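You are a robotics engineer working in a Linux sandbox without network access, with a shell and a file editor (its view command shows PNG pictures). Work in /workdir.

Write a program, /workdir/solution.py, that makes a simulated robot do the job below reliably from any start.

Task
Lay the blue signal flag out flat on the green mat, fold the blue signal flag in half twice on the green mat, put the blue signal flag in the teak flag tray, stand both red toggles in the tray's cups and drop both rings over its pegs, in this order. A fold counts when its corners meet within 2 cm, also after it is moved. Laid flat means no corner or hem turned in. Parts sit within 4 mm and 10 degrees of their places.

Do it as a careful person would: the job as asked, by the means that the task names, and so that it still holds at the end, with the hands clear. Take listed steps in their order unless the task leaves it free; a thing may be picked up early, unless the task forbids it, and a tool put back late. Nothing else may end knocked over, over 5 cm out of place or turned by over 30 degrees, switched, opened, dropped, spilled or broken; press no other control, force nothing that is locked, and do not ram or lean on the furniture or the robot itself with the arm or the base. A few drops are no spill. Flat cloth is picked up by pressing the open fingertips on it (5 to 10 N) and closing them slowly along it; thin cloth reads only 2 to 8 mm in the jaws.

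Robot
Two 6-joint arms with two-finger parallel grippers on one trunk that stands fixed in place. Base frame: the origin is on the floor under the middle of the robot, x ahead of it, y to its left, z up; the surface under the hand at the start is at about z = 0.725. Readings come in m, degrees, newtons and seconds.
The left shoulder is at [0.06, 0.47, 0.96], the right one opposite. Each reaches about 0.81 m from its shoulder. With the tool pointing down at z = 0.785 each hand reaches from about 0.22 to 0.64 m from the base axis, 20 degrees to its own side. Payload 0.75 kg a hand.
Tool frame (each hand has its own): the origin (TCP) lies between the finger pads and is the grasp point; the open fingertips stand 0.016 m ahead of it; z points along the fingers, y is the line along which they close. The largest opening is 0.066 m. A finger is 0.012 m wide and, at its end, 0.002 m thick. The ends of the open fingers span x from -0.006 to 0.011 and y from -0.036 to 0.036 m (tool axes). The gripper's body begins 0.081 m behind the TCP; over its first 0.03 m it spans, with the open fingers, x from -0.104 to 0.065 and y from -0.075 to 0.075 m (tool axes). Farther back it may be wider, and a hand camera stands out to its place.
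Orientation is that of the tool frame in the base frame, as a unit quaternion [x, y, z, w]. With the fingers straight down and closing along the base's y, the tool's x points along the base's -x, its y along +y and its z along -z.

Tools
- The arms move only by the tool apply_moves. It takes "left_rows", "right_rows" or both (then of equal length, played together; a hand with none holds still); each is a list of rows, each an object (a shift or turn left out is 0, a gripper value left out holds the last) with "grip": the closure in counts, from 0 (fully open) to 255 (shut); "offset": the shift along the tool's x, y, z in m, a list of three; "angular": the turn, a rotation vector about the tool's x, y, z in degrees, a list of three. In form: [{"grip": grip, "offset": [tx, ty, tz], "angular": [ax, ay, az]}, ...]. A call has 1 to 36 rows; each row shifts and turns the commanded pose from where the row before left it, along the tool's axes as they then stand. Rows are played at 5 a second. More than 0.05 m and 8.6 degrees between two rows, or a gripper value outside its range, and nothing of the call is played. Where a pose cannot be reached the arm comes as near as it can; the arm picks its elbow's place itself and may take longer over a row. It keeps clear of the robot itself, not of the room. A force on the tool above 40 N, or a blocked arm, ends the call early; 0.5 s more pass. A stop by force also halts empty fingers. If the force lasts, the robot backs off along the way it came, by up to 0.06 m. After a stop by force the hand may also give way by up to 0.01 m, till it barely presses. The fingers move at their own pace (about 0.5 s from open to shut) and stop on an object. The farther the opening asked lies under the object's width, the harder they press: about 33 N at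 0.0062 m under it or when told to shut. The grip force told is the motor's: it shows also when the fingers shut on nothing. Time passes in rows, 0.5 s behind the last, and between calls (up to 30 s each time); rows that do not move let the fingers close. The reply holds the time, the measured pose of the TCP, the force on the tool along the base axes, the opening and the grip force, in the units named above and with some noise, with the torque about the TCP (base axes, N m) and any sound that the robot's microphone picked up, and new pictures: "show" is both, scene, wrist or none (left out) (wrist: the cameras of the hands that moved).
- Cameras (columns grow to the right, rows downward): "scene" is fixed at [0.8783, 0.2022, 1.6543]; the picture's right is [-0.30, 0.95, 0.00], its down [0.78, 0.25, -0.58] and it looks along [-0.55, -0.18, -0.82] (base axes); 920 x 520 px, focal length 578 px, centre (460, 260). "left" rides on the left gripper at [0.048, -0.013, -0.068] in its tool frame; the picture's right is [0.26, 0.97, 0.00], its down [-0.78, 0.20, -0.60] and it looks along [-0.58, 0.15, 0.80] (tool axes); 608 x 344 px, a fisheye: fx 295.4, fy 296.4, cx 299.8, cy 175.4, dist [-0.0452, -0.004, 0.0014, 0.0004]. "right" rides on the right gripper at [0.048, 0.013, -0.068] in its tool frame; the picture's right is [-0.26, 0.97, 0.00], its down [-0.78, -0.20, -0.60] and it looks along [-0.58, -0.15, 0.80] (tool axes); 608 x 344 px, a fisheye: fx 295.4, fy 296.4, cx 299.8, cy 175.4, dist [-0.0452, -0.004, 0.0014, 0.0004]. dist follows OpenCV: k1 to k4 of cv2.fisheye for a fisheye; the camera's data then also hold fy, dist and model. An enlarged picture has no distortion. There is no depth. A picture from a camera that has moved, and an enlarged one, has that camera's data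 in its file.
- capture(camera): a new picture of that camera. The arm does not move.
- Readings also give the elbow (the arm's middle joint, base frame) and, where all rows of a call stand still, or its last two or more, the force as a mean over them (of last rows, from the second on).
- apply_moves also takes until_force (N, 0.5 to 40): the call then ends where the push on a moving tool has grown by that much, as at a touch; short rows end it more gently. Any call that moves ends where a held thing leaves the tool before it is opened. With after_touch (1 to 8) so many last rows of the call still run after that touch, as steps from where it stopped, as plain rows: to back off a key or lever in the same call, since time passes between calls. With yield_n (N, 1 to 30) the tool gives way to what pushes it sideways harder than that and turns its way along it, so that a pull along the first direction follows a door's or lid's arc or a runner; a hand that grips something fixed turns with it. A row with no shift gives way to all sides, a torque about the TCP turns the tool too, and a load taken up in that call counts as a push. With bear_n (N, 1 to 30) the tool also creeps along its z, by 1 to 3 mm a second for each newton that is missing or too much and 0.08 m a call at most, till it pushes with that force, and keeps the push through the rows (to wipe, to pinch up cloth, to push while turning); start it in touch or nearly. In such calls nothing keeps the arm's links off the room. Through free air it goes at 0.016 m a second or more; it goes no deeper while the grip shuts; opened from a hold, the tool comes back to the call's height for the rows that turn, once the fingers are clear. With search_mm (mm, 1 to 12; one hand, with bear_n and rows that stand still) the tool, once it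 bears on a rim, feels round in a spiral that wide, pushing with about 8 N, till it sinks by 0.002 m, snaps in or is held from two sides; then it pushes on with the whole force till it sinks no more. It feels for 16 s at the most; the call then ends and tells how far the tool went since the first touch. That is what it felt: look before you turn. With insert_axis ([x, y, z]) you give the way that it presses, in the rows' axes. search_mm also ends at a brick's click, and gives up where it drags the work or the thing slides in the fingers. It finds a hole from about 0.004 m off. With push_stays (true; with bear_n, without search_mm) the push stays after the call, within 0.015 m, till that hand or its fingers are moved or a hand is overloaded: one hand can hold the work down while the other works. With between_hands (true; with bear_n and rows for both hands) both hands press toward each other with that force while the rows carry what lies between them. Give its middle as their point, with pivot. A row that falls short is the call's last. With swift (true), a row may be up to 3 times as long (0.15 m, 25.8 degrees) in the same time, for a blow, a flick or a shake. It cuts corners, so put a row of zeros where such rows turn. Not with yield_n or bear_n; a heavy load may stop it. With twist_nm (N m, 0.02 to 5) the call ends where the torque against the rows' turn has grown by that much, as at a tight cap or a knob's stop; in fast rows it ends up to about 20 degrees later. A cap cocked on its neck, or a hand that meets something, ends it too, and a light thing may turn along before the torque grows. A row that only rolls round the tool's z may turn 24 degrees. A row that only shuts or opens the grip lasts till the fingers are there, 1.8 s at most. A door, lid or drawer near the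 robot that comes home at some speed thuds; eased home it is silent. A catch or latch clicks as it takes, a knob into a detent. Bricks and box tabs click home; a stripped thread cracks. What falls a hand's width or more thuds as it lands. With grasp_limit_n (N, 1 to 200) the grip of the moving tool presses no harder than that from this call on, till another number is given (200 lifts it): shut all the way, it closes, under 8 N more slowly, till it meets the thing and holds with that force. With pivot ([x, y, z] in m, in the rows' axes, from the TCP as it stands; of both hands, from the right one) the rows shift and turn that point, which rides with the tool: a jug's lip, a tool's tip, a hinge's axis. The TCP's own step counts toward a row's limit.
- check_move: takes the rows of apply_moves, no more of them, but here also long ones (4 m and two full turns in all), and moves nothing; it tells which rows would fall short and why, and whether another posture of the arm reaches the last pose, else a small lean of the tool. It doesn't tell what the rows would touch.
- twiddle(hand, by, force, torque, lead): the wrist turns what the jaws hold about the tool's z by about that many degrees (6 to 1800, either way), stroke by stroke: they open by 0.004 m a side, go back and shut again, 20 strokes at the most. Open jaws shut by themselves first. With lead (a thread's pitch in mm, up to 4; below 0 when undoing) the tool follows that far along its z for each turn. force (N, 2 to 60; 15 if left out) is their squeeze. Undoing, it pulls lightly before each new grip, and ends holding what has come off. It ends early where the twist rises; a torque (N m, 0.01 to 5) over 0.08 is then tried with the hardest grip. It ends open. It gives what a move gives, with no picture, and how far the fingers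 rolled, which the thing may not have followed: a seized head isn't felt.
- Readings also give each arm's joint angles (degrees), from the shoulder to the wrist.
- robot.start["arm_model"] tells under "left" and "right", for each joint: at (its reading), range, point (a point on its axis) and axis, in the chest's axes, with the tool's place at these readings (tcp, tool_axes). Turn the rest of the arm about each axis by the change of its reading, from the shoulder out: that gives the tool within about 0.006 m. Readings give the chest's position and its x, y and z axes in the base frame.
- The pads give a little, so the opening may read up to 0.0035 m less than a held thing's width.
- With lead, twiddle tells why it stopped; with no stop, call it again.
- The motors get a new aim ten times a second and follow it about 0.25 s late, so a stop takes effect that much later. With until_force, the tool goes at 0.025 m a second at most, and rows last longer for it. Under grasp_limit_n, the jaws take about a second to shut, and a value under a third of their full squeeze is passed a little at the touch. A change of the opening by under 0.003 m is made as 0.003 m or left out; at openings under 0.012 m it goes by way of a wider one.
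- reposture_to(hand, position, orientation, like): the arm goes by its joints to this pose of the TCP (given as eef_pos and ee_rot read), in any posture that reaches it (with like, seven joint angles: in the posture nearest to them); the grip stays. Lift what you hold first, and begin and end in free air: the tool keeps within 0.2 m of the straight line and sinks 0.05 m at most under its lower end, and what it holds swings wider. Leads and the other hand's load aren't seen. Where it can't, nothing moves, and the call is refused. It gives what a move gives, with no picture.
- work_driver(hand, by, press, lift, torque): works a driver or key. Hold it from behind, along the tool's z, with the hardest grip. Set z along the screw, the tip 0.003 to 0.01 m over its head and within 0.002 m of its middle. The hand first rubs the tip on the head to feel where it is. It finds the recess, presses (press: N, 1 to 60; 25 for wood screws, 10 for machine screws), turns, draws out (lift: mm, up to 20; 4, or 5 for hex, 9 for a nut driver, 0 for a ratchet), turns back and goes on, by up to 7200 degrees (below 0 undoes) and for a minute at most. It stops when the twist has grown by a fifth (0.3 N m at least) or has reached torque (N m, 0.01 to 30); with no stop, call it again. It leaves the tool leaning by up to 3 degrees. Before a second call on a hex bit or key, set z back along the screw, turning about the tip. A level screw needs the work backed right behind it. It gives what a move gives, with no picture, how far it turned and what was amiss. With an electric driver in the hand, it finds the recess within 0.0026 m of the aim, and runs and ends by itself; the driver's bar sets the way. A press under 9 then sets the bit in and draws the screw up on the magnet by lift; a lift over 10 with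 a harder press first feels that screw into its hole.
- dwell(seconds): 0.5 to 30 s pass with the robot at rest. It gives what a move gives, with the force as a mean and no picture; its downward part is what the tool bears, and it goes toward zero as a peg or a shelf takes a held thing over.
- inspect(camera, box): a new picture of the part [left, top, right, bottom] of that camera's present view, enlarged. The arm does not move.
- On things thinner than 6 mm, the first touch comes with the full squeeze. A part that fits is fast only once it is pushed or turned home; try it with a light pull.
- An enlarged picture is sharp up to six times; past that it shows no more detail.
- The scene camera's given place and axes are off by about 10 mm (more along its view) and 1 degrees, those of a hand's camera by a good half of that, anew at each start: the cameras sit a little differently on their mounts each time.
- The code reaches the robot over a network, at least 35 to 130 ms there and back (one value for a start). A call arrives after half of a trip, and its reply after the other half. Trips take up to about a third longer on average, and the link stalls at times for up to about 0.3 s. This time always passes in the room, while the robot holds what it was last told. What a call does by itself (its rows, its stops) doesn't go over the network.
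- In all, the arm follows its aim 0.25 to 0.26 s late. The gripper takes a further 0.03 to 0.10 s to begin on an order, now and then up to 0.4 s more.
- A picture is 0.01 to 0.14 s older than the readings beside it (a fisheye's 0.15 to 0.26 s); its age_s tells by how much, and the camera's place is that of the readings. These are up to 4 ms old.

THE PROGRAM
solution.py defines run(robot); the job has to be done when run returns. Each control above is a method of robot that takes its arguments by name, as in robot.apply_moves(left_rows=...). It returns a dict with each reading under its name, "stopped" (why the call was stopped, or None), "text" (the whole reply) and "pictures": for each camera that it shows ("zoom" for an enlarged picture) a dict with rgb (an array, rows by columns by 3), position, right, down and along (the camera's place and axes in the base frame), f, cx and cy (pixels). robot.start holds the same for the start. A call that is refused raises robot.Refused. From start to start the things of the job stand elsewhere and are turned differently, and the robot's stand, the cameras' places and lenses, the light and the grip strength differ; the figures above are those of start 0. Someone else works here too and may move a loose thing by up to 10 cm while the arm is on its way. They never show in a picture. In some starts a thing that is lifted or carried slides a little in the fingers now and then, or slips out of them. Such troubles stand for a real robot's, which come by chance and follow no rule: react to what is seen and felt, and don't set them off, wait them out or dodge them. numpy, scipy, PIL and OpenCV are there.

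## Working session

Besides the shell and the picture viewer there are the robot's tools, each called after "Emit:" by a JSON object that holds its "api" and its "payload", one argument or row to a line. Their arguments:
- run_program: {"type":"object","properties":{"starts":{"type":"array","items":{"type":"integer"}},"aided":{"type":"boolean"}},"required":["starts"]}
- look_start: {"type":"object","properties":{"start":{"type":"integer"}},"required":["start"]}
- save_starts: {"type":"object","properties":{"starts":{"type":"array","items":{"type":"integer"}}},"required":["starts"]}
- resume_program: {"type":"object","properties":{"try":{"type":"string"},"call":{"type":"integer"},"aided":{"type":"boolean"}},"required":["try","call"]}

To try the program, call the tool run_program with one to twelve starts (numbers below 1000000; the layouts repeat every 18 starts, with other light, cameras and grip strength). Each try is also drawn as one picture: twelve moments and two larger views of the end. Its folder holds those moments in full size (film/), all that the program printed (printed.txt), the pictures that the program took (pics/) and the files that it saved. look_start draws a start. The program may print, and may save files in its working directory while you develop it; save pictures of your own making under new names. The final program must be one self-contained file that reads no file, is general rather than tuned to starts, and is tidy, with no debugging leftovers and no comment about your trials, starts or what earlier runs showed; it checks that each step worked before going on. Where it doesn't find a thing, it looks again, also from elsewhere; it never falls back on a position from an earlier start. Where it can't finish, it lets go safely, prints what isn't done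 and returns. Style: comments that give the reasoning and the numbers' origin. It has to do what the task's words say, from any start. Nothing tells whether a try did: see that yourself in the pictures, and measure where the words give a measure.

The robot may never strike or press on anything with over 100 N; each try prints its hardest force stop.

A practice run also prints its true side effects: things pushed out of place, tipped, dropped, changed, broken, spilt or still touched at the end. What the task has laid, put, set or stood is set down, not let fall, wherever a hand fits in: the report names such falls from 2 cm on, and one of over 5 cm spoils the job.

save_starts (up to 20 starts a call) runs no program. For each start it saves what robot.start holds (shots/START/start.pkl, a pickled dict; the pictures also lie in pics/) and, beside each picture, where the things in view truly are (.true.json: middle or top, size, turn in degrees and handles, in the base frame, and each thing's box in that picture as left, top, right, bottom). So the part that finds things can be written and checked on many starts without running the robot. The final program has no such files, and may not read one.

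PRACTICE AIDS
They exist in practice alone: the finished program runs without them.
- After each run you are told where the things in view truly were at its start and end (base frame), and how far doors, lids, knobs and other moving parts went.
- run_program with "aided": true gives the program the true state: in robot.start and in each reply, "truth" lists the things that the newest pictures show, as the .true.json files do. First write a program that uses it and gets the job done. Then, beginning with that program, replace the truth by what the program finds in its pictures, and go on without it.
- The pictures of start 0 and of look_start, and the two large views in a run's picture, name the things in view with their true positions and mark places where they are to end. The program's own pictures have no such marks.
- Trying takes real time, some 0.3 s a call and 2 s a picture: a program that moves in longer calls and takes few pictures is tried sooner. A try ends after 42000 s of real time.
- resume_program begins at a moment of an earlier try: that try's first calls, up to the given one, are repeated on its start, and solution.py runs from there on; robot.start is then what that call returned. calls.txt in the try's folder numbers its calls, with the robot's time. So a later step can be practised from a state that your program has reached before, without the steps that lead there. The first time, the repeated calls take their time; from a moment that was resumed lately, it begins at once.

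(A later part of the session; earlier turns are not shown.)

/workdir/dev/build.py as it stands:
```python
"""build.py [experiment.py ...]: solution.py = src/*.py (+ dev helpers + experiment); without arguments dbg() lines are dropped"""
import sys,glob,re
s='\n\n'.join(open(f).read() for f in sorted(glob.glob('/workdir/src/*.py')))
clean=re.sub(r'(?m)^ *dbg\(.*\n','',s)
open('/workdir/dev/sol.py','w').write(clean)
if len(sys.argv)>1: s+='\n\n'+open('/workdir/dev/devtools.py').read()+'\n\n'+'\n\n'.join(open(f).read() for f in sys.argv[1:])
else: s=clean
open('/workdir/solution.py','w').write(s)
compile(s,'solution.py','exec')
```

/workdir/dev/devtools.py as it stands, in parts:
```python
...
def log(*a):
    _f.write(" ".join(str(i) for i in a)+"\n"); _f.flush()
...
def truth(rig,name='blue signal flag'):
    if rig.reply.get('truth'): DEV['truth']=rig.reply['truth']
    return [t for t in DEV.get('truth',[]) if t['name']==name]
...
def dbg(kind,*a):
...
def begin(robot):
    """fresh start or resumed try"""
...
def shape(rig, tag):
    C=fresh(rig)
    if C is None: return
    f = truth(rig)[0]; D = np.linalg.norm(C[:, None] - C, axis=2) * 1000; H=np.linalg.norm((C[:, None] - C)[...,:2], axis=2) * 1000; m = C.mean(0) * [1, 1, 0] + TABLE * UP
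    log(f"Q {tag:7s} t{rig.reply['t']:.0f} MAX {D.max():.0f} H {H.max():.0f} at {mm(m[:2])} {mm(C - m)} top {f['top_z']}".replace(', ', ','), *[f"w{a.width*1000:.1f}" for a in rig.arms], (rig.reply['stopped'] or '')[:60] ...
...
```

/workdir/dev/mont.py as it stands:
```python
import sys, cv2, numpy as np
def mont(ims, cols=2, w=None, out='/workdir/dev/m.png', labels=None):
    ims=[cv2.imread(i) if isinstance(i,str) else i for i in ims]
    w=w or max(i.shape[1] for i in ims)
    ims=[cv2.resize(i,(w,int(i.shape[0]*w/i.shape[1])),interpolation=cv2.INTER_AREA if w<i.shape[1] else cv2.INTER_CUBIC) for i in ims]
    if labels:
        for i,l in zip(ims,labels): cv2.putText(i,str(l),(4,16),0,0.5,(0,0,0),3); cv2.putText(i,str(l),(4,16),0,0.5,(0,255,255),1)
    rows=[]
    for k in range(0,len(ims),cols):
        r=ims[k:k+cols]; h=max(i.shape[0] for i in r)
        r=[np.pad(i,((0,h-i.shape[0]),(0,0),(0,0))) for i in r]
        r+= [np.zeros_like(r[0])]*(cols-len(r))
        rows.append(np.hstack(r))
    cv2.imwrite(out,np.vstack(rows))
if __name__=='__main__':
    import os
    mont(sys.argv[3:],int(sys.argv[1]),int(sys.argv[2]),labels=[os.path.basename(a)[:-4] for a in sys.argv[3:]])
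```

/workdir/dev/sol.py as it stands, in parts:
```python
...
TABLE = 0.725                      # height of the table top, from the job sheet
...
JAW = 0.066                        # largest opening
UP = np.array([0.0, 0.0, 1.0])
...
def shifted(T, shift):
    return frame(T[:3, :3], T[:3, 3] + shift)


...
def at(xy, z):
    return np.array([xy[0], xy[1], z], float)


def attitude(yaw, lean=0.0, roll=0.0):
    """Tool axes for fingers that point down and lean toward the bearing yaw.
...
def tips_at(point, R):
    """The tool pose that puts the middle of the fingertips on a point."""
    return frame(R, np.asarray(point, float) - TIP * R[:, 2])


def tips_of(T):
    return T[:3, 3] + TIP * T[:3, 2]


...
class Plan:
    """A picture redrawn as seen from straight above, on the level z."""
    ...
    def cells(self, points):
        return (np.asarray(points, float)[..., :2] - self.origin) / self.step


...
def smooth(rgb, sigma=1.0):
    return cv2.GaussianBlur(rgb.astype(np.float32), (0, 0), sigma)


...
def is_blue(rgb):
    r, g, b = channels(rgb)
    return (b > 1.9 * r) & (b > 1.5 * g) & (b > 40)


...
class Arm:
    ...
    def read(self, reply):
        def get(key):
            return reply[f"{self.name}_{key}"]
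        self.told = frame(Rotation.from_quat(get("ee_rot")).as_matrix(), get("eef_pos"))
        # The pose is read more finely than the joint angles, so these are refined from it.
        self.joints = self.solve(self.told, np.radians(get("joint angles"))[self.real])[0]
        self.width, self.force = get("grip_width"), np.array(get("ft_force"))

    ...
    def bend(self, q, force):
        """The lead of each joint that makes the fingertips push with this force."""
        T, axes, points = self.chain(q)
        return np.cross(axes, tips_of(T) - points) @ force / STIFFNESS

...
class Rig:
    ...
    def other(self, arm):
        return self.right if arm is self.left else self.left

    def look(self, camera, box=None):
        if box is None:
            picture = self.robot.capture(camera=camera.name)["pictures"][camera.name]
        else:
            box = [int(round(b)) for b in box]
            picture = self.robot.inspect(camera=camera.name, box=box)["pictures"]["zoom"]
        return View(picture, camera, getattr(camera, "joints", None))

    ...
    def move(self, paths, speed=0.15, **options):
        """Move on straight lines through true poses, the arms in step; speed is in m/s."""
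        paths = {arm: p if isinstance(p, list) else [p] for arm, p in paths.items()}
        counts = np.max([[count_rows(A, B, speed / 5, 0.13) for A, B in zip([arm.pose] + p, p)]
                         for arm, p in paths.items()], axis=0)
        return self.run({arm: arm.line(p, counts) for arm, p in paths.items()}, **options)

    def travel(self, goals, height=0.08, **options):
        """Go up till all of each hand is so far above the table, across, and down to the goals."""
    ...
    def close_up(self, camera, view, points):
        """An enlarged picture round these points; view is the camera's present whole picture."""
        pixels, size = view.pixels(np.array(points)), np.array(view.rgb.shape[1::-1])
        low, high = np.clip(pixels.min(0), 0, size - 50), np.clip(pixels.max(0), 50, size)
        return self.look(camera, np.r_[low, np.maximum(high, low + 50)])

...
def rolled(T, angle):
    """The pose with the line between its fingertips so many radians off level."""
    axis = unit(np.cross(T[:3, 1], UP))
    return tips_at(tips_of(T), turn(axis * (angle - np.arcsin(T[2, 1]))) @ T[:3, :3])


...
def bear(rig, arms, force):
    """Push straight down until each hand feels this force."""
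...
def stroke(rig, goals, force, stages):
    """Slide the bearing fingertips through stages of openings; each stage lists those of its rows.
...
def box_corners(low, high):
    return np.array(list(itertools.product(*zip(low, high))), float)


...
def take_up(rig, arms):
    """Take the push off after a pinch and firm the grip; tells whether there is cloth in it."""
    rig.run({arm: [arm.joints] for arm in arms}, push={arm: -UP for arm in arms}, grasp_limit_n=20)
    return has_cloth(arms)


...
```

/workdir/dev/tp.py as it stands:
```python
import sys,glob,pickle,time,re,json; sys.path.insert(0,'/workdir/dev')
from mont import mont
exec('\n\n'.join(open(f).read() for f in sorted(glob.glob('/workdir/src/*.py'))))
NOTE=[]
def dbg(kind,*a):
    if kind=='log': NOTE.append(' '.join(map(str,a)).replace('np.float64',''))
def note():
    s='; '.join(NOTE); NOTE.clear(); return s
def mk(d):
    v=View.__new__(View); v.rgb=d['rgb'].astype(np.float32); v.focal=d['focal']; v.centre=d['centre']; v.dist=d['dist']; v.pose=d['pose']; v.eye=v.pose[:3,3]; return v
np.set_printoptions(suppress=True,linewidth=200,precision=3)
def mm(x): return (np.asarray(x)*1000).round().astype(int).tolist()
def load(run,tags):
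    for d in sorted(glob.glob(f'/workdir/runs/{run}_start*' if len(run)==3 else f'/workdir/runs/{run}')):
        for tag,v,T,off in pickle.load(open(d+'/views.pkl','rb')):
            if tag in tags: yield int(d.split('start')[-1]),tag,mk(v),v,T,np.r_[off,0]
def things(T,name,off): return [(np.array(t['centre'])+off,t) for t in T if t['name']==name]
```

```bash
cd /workdir; cat src_old4/40_touch.py | sed -n '/def gather/,/^def [a-z]*(/p'; grep -n 'def pinch' -A22 runs/037_start*/solution.py | head -40 | cut -d- -f3- ; cat dev/dry9.py | head -60
```

```text
def gather(rig, arm, goal, force, opening):
    """Shut the bearing fingers while the right one stays put; so both layers rise in the ridge."""
    start, way = tips_of(arm.pose), unit(goal[:3, 1] * [1, 1, 0]) * -np.sign(goal[1, 1])
    stroke(rig, {arm: goal}, force, {arm: [[opening]]})
    for width in (opening - 0.007, opening - 0.016, opening - 0.03, 0.016, 0.0):
        tips = at(start + way * (opening - max(width, 0.003)) / 2, tips_of(arm.pose)[2])
        if rig.move({arm: tips_at(tips, goal[:3, :3])}, 0.02, push={arm: force * (0.15 * way - UP)},
                    jaws={arm: width})["stopped"]:
            arm.push = np.zeros(3)
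            bear(rig, [arm], force)
        stroke(rig, {arm: goal}, force, {arm: [[width]]})


def has_cloth(arms):
    """Empty jaws read no opening at all, a ridge of this cloth 1.5 mm and more."""
    return all(arm.width > 0.0006 for arm in arms)


def dipped(T, way, dip, opening):
runs/037_start216/solution.py:840:def pinch(rig, goals, force, opening):
    """Shut the bearing fingers slowly; a ridge of cloth rises between them."""
    stages = [[opening], [opening - 0.006], [opening - 0.013], [opening / 2 - 0.0025], [0, 0]]
    stroke(rig, goals, force, {arm: stages for arm in goals})


def dipped(T, way, dip, opening):
    """The pose with the fingertip on the given side lower than the other one by dip."""
    return rolled(T, -dip / opening * np.sign(T[:3, 1] @ way))


def drag(rig, goals, force, speed=0.05):
    """Slide the bearing fingertips to new places; the cloth goes with them."""
    ways = {arm: (tips_of(T) - tips_of(arm.pose)) * [1, 1, 0] for arm, T in goals.items()}
    # The cloth's friction on the mat is about half of the push.
    push = {arm: force * (0.5 * d / (np.linalg.norm(d) + 0.004) - UP) for arm, d in ways.items()}
    rig.move({arm: tips_at(at(tips_of(T), tips_of(arm.pose)[2]), T[:3, :3])
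              for arm, T in goals.items()}, speed, push=push)


def lay_down(rig, poses, way, sweep):
    """Let go of a hem that was carried this way, and brush it on so that it falls forward."""
    opening = 0.012

runs/037_start217/solution.py:840:def pinch(rig, goals, force, opening):
    """Shut the bearing fingers slowly; a ridge of cloth rises between them."""
    stages = [[opening], [opening - 0.006], [opening - 0.013], [opening / 2 - 0.0025], [0, 0]]
    stroke(rig, goals, force, {arm: stages for arm in goals})


def dipped(T, way, dip, opening):
    """The pose with the fingertip on the given side lower than the other one by dip."""
    return rolled(T, -dip / opening * np.sign(T[:3, 1] @ way))


def drag(rig, goals, force, speed=0.05):
    """Slide the bearing fingertips to new places; the cloth goes with them."""
    ways = {arm: (tips_of(T) - tips_of(arm.pose)) * [1, 1, 0] for arm, T in goals.items()}
    # The cloth's friction on the mat is about half of the push.
    push = {arm: force * (0.5 * d / (np.linalg.norm(d) + 0.004) - UP) for arm, d in ways.items()}
import sys,os; st=int(sys.argv[1]); d=f'/tmp/fake_start{st}'; os.makedirs(d,exist_ok=True); os.chdir(d); sys.path[:0]=['/workdir','/workdir/dev']
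import solution as S, numpy as np, pickle
from fake import Fake
f=Fake(st%18); f.S=S; f.arms={h:S.Arm(h,f.start) for h in('left','right')}
for a in f.arms.values(): a.felt=0
f.start['stopped']=f.r['stopped']=None
S.STIFFNESS=S.STIFFNESS*1e4; S.STICTION=S.STICTION*1e-3; S.bear=lambda *a:None
mx,my=[t for t in f.start['truth'] if t['name']=='green mat'][0]['top'][:2]
S.calibrate=lambda rig:S.Mat(mx,my,0); S.calibrated=lambda *a:None
class B:
    def bulge(s,p,o): return 0.003
seq=iter([[0,.13,0,.18],[.03,.01,.02,.01],[0.005,.01,.06,.01],[0,.01,0,.04],[0,.04,0,.01],None])
class Sv:
    def __init__(s,rig,mat,exp):
        S.view_sides(rig,exp); sh=next(seq); s.flat=sh is None; s.short=np.array(sh or [0,0,0,0.]); s.borders={a:B() for a in rig.arms}
        P=np.array([c.point for c in S.flat_corners(S.choose_place(rig,mat))])
        if s.short[1]>0.1: P=np.array([[-.133,.122,0],[-.142,-.132,0],[.158,-.124,0],[.162,.071,0]])+[mx,my,.725]
        else: P[3,0]-=s.short[0]; P[2,0]-=s.short[2]; P[3,1]-=s.short[3]; P[0,1]-=s.short[1]
        s.corners=S.corners_from(P)
S.Survey=Sv
class K:
    def __init__(s,r): s.tray=S.Tray([0.4,my-0.42,0.2])
    def find(s): return s.tray
    def make_room(s,*a): pass
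    def put_back(s): pass
S.TrayKeeper=K; S.PartMover.stow=lambda *a:None
S.Corner.seen=lambda s,*a,**k:s
ff=S.folded_flag
def folded(rig,m):
    try: ff(rig,m)
    except S.Trouble: pass
    return np.array([[m[0]+a,m[1]+b,0.737] for a in np.arange(-.07,.07,.005) for b in np.arange(-.07,.075,.005)])
S.folded_flag=folded
n=[0]
def lc(v,near,out):
    n[0]+=1; d=[.02,.012,.009,.004,.01,.004][n[0]-1]; t=np.cross(S.UP,S.heading(38)); return np.array([near+t*d,near-t*d]),S.heading(38)
S.loose_corners=lc
S.Arm.width=property(lambda s:0.002,lambda s,v:None)
S.shape=S.pinched=S.pairs=lambda *a:None
gaps=[]
play=S.Rig.play
def pl(s,c,*a,**k):
    for i in range(len(next(iter(c.values())))):
        P={x:(x.chain(c[x][i])[0] if x in c else x.pose) for x in s.arms}
        g=(min(S.platform_gap(T) for T in P.values()),S.hand_gap(*P.values()),min(S.apply(T,S.BODY_POINTS)[:,2].min() for T in P.values())-.725)
        if g[0]<0.008 or g[1]<0.015 or g[2]<0.015: S.log('   CLOSE',S.mm(g),[S.mm(S.tips_of(T)) for T in P.values()],sys._getframe(3).f_code.co_name,sys._getframe(2).f_code.co_name)
    return play(s,c,*a,**k)
S.Rig.play=pl
S.run(f); print(st,mx,my,f.r['t']); print(''.join(l for l in open('log.txt') if not l.startswith(('Q ','P ','S ','PINCH','     stroke','   V','   aim','   tips','   grip','   folded','   bundle'))))
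```

```bash
cd /workdir; cat > dev/e_lift.py <<'E'
@guarded
def run(robot):
    rig,mat=begin(robot)
    arm=min(rig.arms,key=lambda a:a.width); other=rig.other(arm)
    arm.grip=255; arm.push=-10*UP; arm.command=arm.joints+arm.bend(arm.joints,arm.push)
    shape(rig,'pinched')
    tip=tips_of(arm.pose)
    def side(tag):
        tip=tips_of(arm.pose)
        v=rig.look(other); dbg('keep',rig,tag,v)
        v=rig.look(rig.scene); dbg('keep',rig,tag,rig.close_up(rig.scene,v,box_corners(at(tip,TABLE)-[0.08,0.1,0],tip+[0.1,0.1,0.02])))
        dbg('arm',rig,tag,arm)
    rig.travel({other:tips_at([0.40,-0.13,TABLE+0.06],attitude(75,30))},0.05,jaws={other:JAW})
    side('p')
    take_up(rig,[arm])
    T=arm.pose
    for h in (0.12,0.17,0.21):
        rig.move({arm:shifted(T,UP*h)},0.15,rest=1)
        shape(rig,f'h{h}'); side(f'h{int(h*1000)}')
E
python3 dev/build.py dev/e_lift.py
```

```text
(no output)
```

Emit:
{"api": "resume_program", "payload": {
  "try": "047_start245",
  "call": 61,
  "aided": true
}}

```text
start 245: the program ran to its end; ended at 104 s after 17 calls; force stops 0; side effects: signal flag is still touched; picture: runs/049_start245/film.png
truly, at the start (base frame, m): blue signal flag middle [0.416, 0.07, 0.732], its own corners [[0.277, 0.191, 0.725], [0.268, -0.063, 0.736], [0.568, -0.055, 0.725], [0.572, 0.14, 0.727]], 63% lying open; green mat top [0.415, 0.055, 0.725], turned -90.0 degrees; teak flag tray inside top [0.442, -0.31, 0.731], turned -82.0 degrees; teak flag tray middle [0.417, -0.313, 0.741], turned -82.0 degrees; flag toggle middle [0.313, 0.499, 0.747], turned -75.0 degrees; halyard ring middle [0.26, 0.478, 0.728], turned -14.0 degrees; flag toggle middle [0.401, 0.323, 0.756], turned 74.0 degrees; halyard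 ring middle [0.28, 0.316, 0.734], turned 148.0 degrees; toggle board middle [0.351, 0.381, 0.733], turned -91.0 degrees
truly, at the end (base frame, m): blue signal flag middle [0.373, 0.019, 0.849], its own corners [[0.366, 0.037, 0.725], [0.356, 0.003, 0.725], [0.474, -0.007, 0.798], [0.446, 0.04, 0.781]], 11% lying open; green mat top [0.415, 0.055, 0.725], turned -90.0 degrees; teak flag tray inside top [0.449, -0.377, 0.731], turned -82.0 degrees; teak flag tray middle [0.425, -0.38, 0.741], turned -82.0 degrees; flag toggle middle [0.313, 0.499, 0.747], turned -75.0 degrees; halyard ring middle [0.26, 0.478, 0.728], turned -14.0 degrees; flag toggle middle [0.401, 0.323, 0.756], turned 74.0 degrees; toggle board middle [0.351, 0.381, 0.733], turned -91.0 degrees
```

```bash
cd /workdir; cat runs/049_start245/log.txt; python3 dev/mont.py 2 800 runs/049_start245/s*.jpg
```

```text
Q pinched t95 MAX 311 H 311 at [449,17] [[2,156,4],[-3,-156,0],[5,-152,0],[-3,152,16]] top 0.762 w2.2 w65.9 
   A p        t98 l [386.6  19.8  -0.8] w2.2 F [-2.7  2.8 14.8] 
   grip l w1.9 20.3
Q h0.12   t101 MAX 183 H 183 at [446,36] [[-15,90,3],[8,-92,0],[28,-84,0],[-19,88,11]] top 0.854 w1.9 w65.9 
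   A h120     t101 l [383.2  23.3 101.5] w1.9 F [-0.2  0.7 -3.4] 
Q h0.17   t103 MAX 125 H 120 at [432,25] [[-43,54,1],[-23,-43,0],[46,-27,36],[19,15,22]] top 0.925 w1.9 w65.9 
   A h170     t103 l [386.2  19.8 170.1] w1.9 F [-1.6  1.  -4.2] 
Q h0.21   t104 MAX 139 H 118 at [415,13] [[-44,19,0],[-55,-14,0],[63,-24,73],[36,20,55]] top 0.96 w1.9 w65.9 
   A h210     t104 l [385.7  19.6 204.4] w1.9 F [-4.6  7.  -3.4] 
```

View /workdir/dev/m.png

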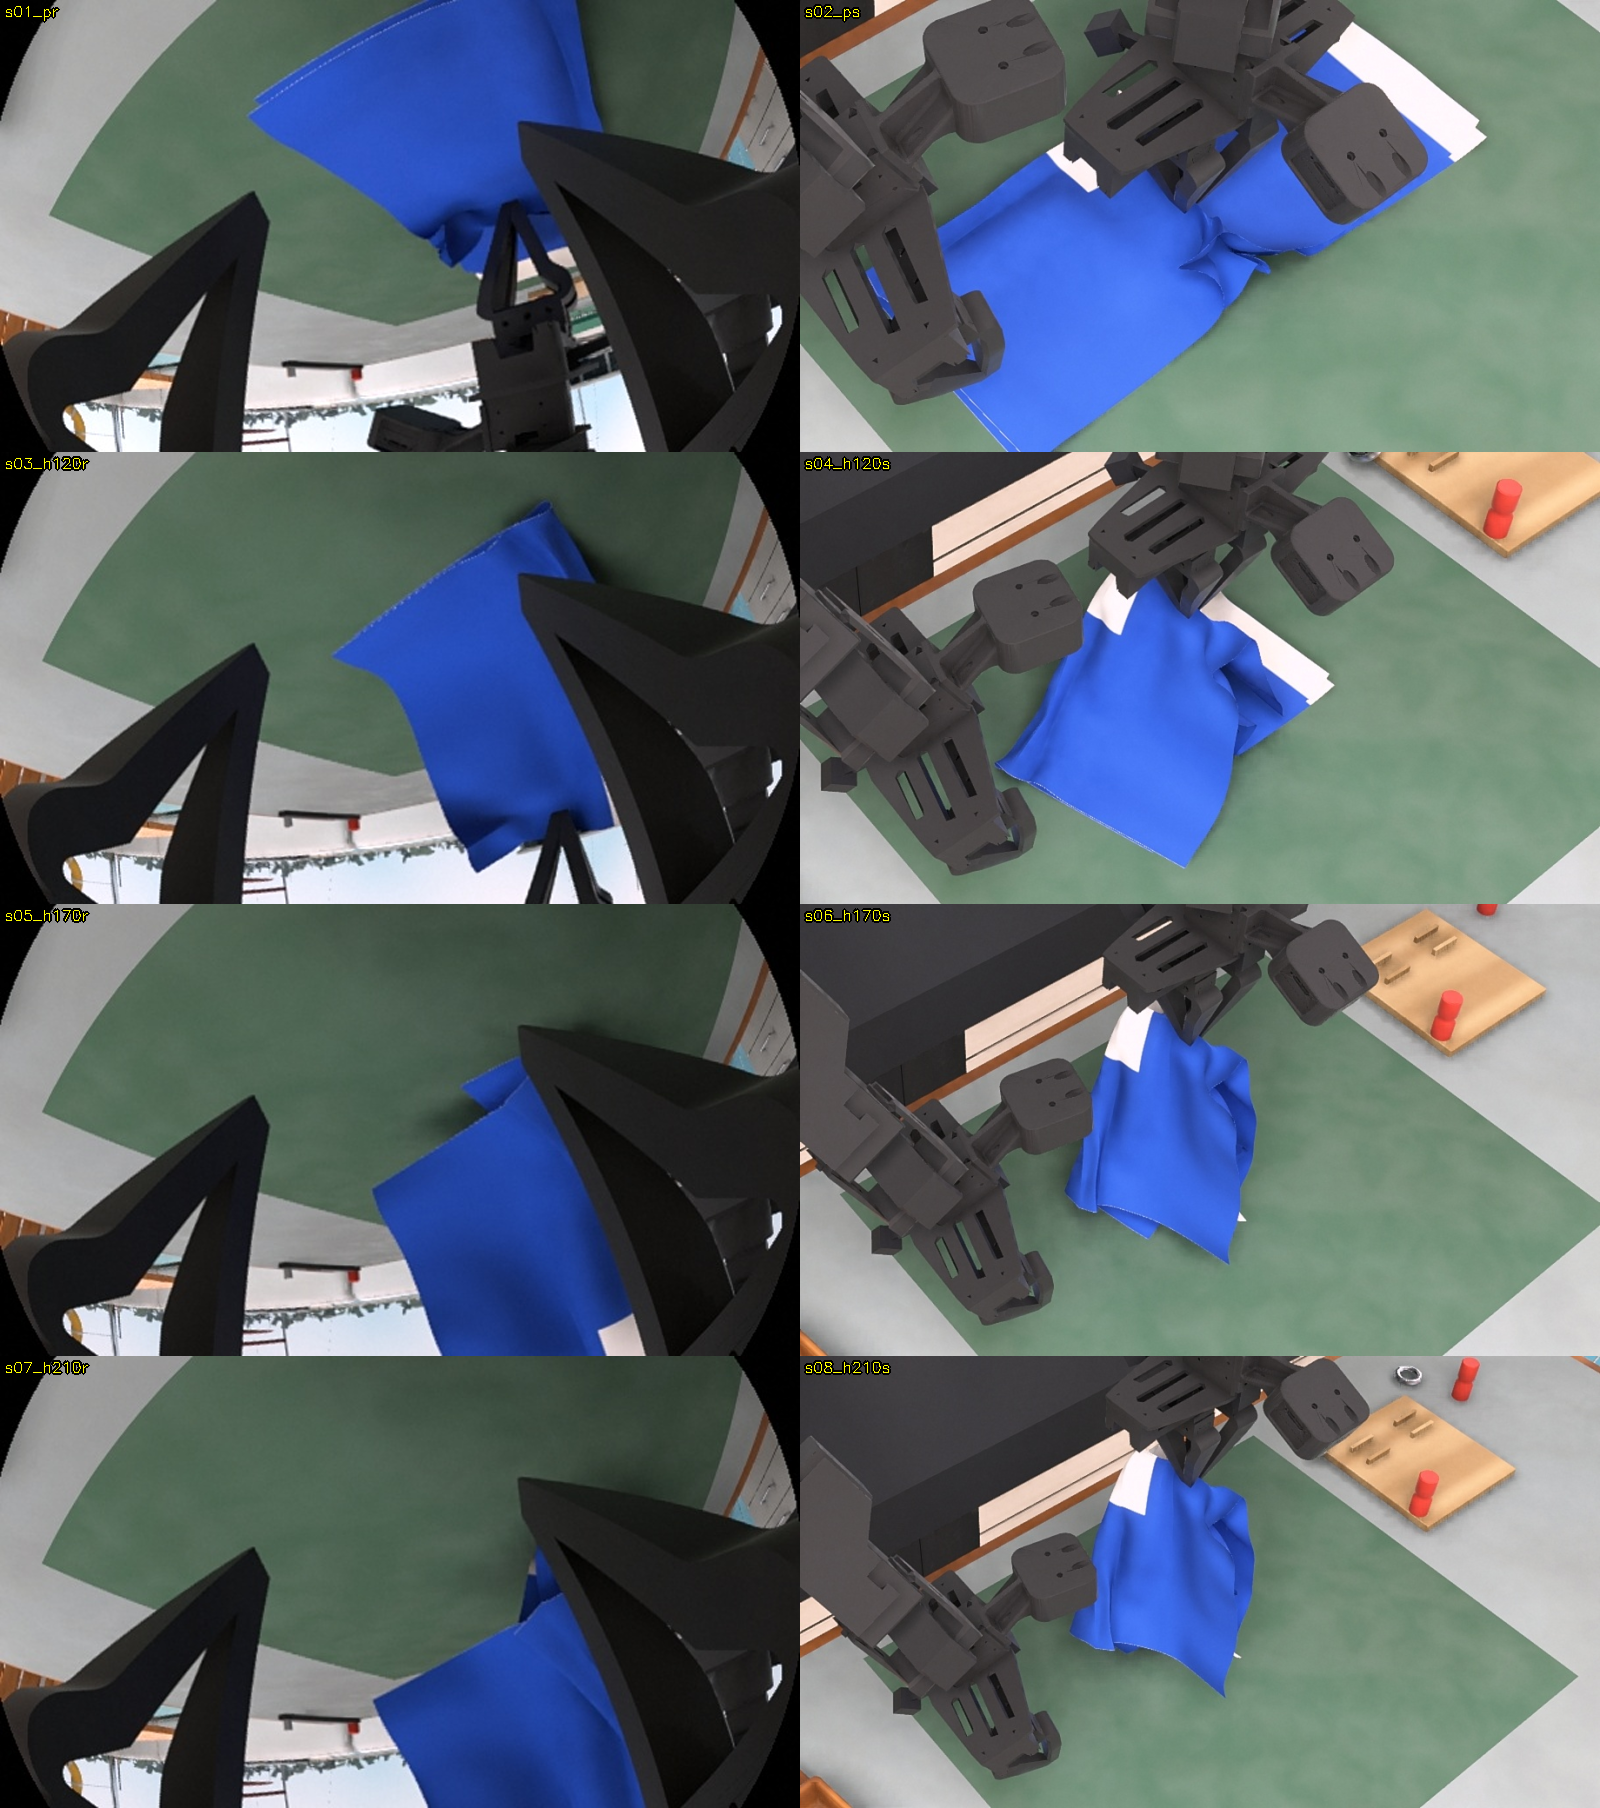

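```bash
cd /workdir; cat > dev/e_pinch.py <<'E'
VARIANT=open('/workdir/dev/variant.txt').read().strip()
@guarded
def run(robot):
    rig,mat=begin(robot)
    arm=min(rig.arms,key=lambda a:tips_of(a.pose)[2]); other=rig.other(arm)
    arm.grip=255*(1-0.065/JAW); arm.push=-10*UP; arm.command=arm.joints+arm.bend(arm.joints,arm.push)
    goal=rolled(arm.pose,0.0)
    tip=tips_of(arm.pose); v=rig.look(rig.scene)
    def side(tag):
        dbg('keep',rig,tag,rig.close_up(rig.scene,v,box_corners(tip-[0.0,0.05,0],tip+[0.07,0.05,0.03])))
        dbg('keep',rig,tag,rig.look(arm))
    side('open')
    stages,force=eval(VARIANT); log(VARIANT)
    if force!=10: bear(rig,[arm],force)
    for st in stages:
        stroke(rig,{arm:goal},force,{arm:[[w/1000 for w in st]]})
        side(f'w{st[-1]}')
    shape(rig,'pinched')
    take_up(rig,[arm])
    T=arm.pose
    for h in (0.06,0.19):
        rig.move({arm:shifted(T,UP*h)},0.15,rest=1)
        shape(rig,f'h{h}'); log(truth(rig)[0].get('centre'))
        if h<0.1: side('h60')
E
echo "[[59],[52],[30],[0,0]],10" > dev/variant.txt
python3 dev/build.py dev/e_pinch.py
```

```text
(no output)
```

Emit:
{"api": "resume_program", "payload": {
  "try": "047_start245",
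  "call": 57,
  "aided": true
}}

```text
start 245: the program ran to its end; ended at 100 s after 20 calls; force stops 0; side effects: signal flag is still touched; picture: runs/050_start245/film.png
truly, at the start (base frame, m): blue signal flag middle [0.416, 0.07, 0.732], its own corners [[0.277, 0.191, 0.725], [0.268, -0.063, 0.736], [0.568, -0.055, 0.725], [0.572, 0.14, 0.727]], 63% lying open; green mat top [0.415, 0.055, 0.725], turned -90.0 degrees; teak flag tray inside top [0.442, -0.31, 0.731], turned -82.0 degrees; teak flag tray middle [0.417, -0.313, 0.741], turned -82.0 degrees; flag toggle middle [0.313, 0.499, 0.747], turned -75.0 degrees; halyard ring middle [0.26, 0.478, 0.728], turned -14.0 degrees; flag toggle middle [0.401, 0.323, 0.756], turned 74.0 degrees; halyard ring middle [0.28, 0.316, 0.734], turned 148.0 degrees; toggle board middle [0.351, 0.381, 0.733], turned -91.0 degrees
truly, at the end (base frame, m): blue signal flag middle [0.375, 0.021, 0.832], its own corners [[0.375, 0.057, 0.725], [0.381, -0.015, 0.725], [0.473, -0.007, 0.777], [0.448, 0.03, 0.761]], 10% lying open; green mat top [0.415, 0.055, 0.725], turned -90.0 degrees; teak flag tray inside top [0.449, -0.377, 0.731], turned -82.0 degrees; teak flag tray middle [0.425, -0.38, 0.741], turned -82.0 degrees; flag toggle middle [0.313, 0.499, 0.747], turned -75.0 degrees; halyard ring middle [0.26, 0.478, 0.728], turned -14.0 degrees; flag toggle middle [0.401, 0.323, 0.756], turned 74.0 degrees; halyard ring middle [0.28, 0.316, 0.734], turned 148.0 degrees; toggle board middle [0.351, 0.381, 0.733], turned -91.0 degrees
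```

```bash
cd /workdir; cat runs/050_start245/log.txt; python3 dev/mont.py 4 500 runs/050_start245/s*.jpg
```

```text
[[59],[52],[30],[0,0]],10
     stroke l -0.27 z-0.8 F22 w59.6 | 
     stroke l -0.15 z-0.7 F15 w51.8 | 
     stroke l -0.03 z-0.8 F21 w30.0 | 
     stroke l 0.09 z-0.7 F20 w2.6 | 
Q pinched t95 MAX 312 H 312 at [450,16] [[3,156,4],[-4,-156,0],[4,-152,0],[-2,153,14]] top 0.763 w2.6 w65.9 
   grip l w1.9 19.7
Q h0.06   t98 MAX 286 H 286 at [448,21] [[-3,143,4],[1,-144,0],[11,-138,0],[-8,138,15]] top 0.805 w1.9 w65.9 
[0.376, 0.024, 0.743]
Q h0.19   t100 MAX 128 H 117 at [423,12] [[-44,41,0],[-38,-31,0],[54,-23,52],[29,14,36]] top 0.942 w1.9 w65.9 
[0.375, 0.02, 0.832]
```

View /workdir/dev/m.png

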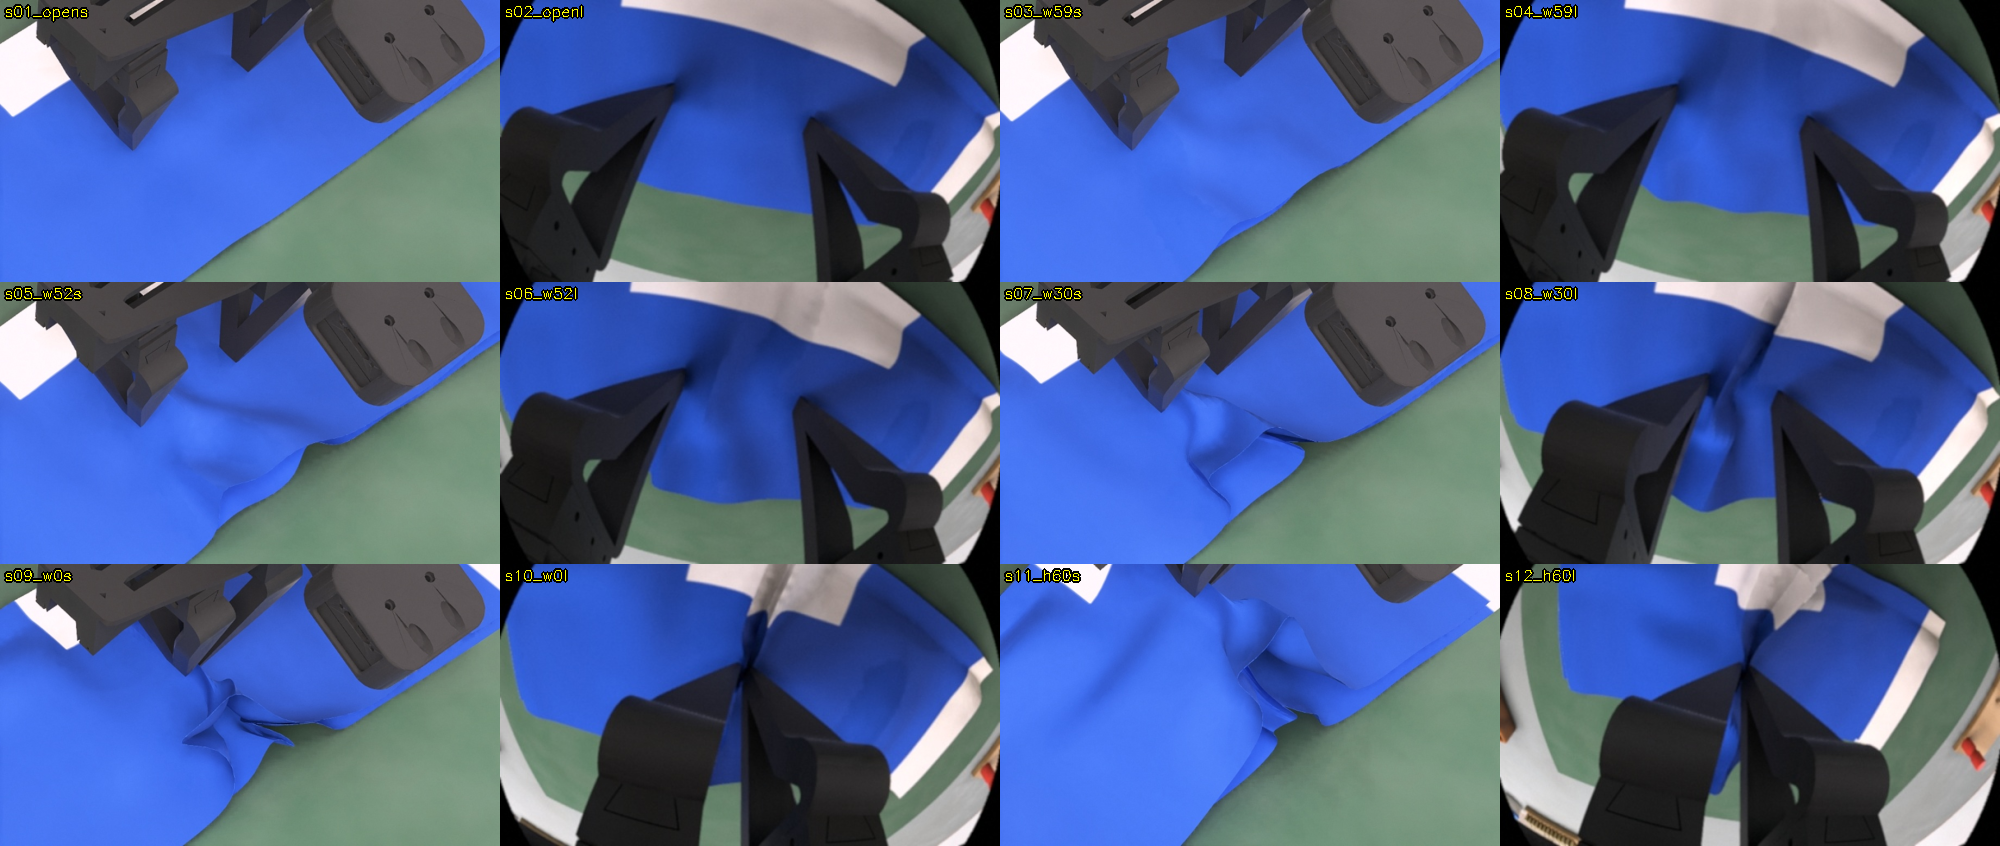

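```bash
cd /workdir; echo "[[62,59,56],[53,50,47,44],[41,38,35,32,29],[26,23,20,17,14],[11,11,0,0,0]],10" > dev/variant.txt; python3 dev/mont.py 2 900 runs/050_start245/s0[5-9]*.jpg runs/050_start245/s10*.jpg; cp dev/m.png dev/m1.png
```

```text
(no output)
```

View /workdir/dev/m1.png

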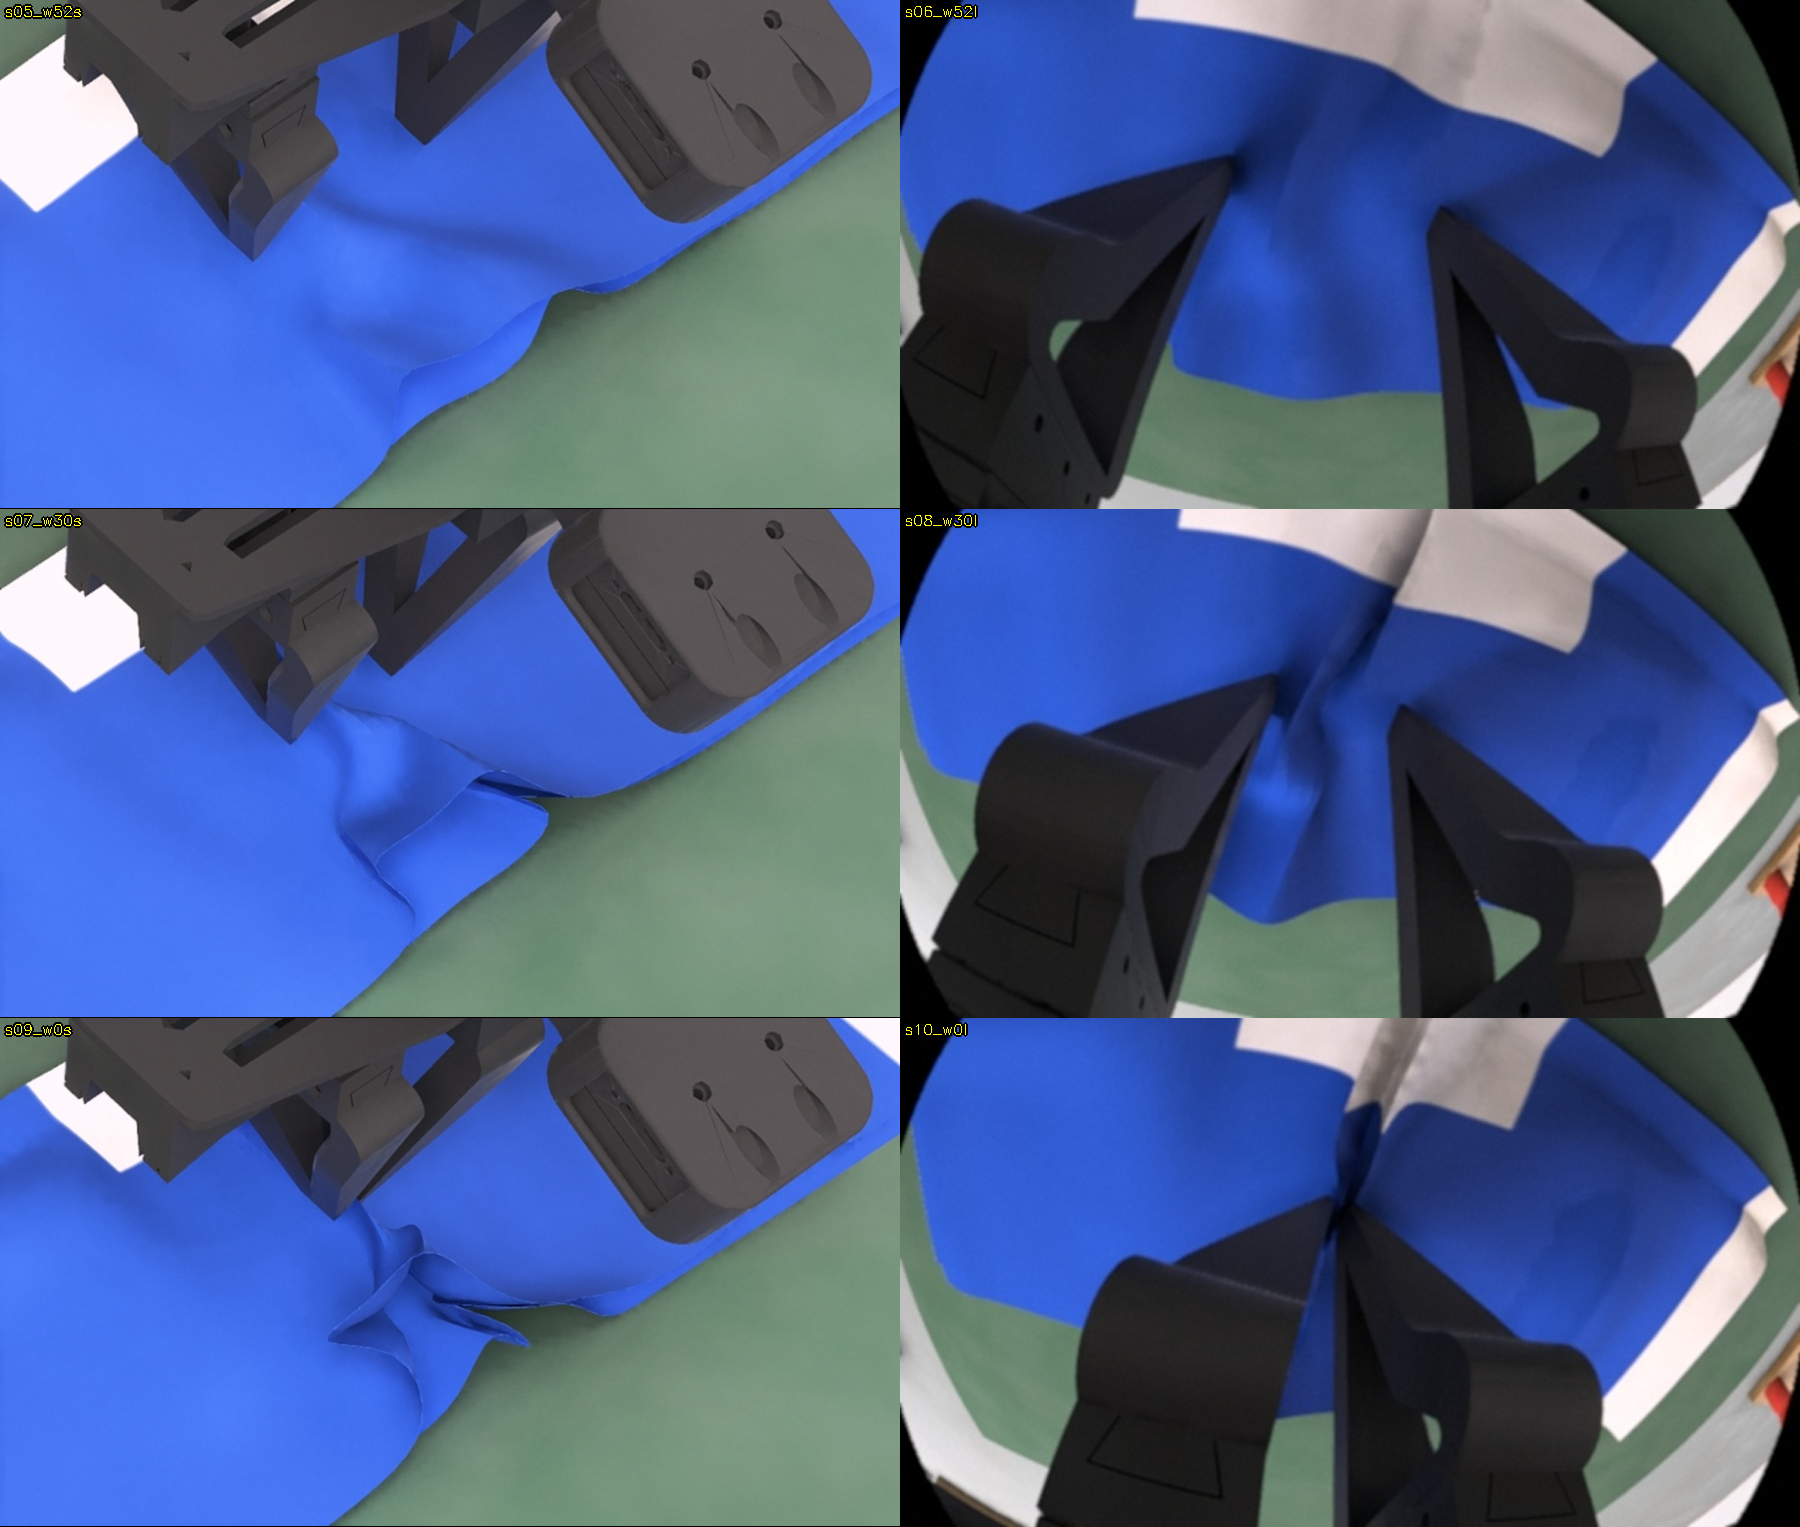

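Emit:
{"api": "resume_program", "payload": {
  "try": "047_start245",
  "call": 57,
  "aided": true
}}

```text
start 245: the program ran to its end; ended at 108 s after 23 calls; force stops 0; side effects: signal flag is still touched; picture: runs/051_start245/film.png
truly, at the start (base frame, m): blue signal flag middle [0.416, 0.07, 0.732], its own corners [[0.277, 0.191, 0.725], [0.268, -0.063, 0.736], [0.568, -0.055, 0.725], [0.572, 0.14, 0.727]], 63% lying open; green mat top [0.415, 0.055, 0.725], turned -90.0 degrees; teak flag tray inside top [0.442, -0.31, 0.731], turned -82.0 degrees; teak flag tray middle [0.417, -0.313, 0.741], turned -82.0 degrees; flag toggle middle [0.313, 0.499, 0.747], turned -75.0 degrees; halyard ring middle [0.26, 0.478, 0.728], turned -14.0 degrees; flag toggle middle [0.401, 0.323, 0.756], turned 74.0 degrees; halyard ring middle [0.28, 0.316, 0.734], turned 148.0 degrees; toggle board middle [0.351, 0.381, 0.733], turned -91.0 degrees
truly, at the end (base frame, m): blue signal flag middle [0.366, 0.028, 0.849], its own corners [[0.407, 0.04, 0.746], [0.417, 0.039, 0.752], [0.441, -0.012, 0.766], [0.418, 0.049, 0.762]], 9% lying open; green mat top [0.415, 0.055, 0.725], turned -90.0 degrees; teak flag tray inside top [0.449, -0.377, 0.731], turned -82.0 degrees; teak flag tray middle [0.425, -0.38, 0.741], turned -82.0 degrees; flag toggle middle [0.313, 0.499, 0.747], turned -75.0 degrees; halyard ring middle [0.26, 0.478, 0.728], turned -14.0 degrees; flag toggle middle [0.401, 0.323, 0.756], turned 74.0 degrees; halyard ring middle [0.28, 0.316, 0.734], turned 148.0 degrees; toggle board middle [0.351, 0.381, 0.733], turned -91.0 degrees
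```

```bash
cd /workdir; cat runs/051_start245/log.txt; python3 dev/mont.py 4 500 runs/051_start245/s*.jpg
```

```text
[[62,59,56],[53,50,47,44],[41,38,35,32,29],[26,23,20,17,14],[11,11,0,0,0]],10
     stroke l -0.04 z-0.9 F23 w55.1 | 
     stroke l 0.20 z-1.0 F19 w43.3 | 
     stroke l -0.03 z-0.8 F17 w28.5 | 
     stroke l -0.03 z-0.6 F19 w13.3 | 
     stroke l -0.03 z-0.5 F16 w2.2 | 
Q pinched t103 MAX 311 H 311 at [449,16] [[2,156,3],[-4,-156,0],[4,-152,0],[-1,152,15]] top 0.764 w2.2 w65.9 
   grip l w1.9 20.1
Q h0.06   t106 MAX 284 H 284 at [439,20] [[-2,143,4],[1,-142,0],[8,-140,0],[-6,138,15]] top 0.802 w1.9 w65.9 
[0.371, 0.025, 0.745]
Q h0.19   t108 MAX 68 H 67 at [425,26] [[-14,12,22],[-4,10,27],[21,-43,41],[-3,20,37]] top 0.938 w1.9 w65.9 
[0.366, 0.029, 0.849]
```

```bash
cd /workdir; cat > /tmp/t2.py <<'E'
exec(open('/workdir/dev/tp.py').read())
D={}
for s,tag,v,d,T,off in load('047',['sides']): D.setdefault(s,[]).append((v,d,T,off))
ims=[]
for s in (235,237,245,244,249,251):
    row=[]
    for v,d,T,off in D[s][-2:]:
        C=np.array(things(T,'blue signal flag',off)[0][1]['own_corners'])+off
        p=Plan(v,C.mean(0),np.array([0.16,0.2]),TABLE+0.002,0.0007)
        g=np.log(smooth(p.rgb.sum(2),1.5)+1); m=(is_blue(smooth(p.rgb))).astype(np.float32); m=cv2.erode(m,np.ones((7,7)))
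        bg=smooth(g*m,25)/(smooth(m,25)+1e-3)
        im=np.clip(128+(g-bg)*1500*m,0,255).astype(np.uint8); im=np.dstack([im]*3)
        for y in (-0.0325,0,0.0325):
            for x in (-0.09,0.09):
                c=p.cells(C.mean(0)+[x,y,0]).astype(int); cv2.circle(im,tuple(c),3,(0,0,255),-1)
        row.append(np.ascontiguousarray(im.transpose(1,0,2)[::-1,::-1]))   # far side up, left side left
    ims.append(np.vstack(row))
cv2.imwrite('dev/m.png',np.hstack(ims[:3])); cv2.imwrite('dev/m1.png',np.hstack(ims[3:]))
E
python3 /tmp/t2.py
```

```text
(no output)
```

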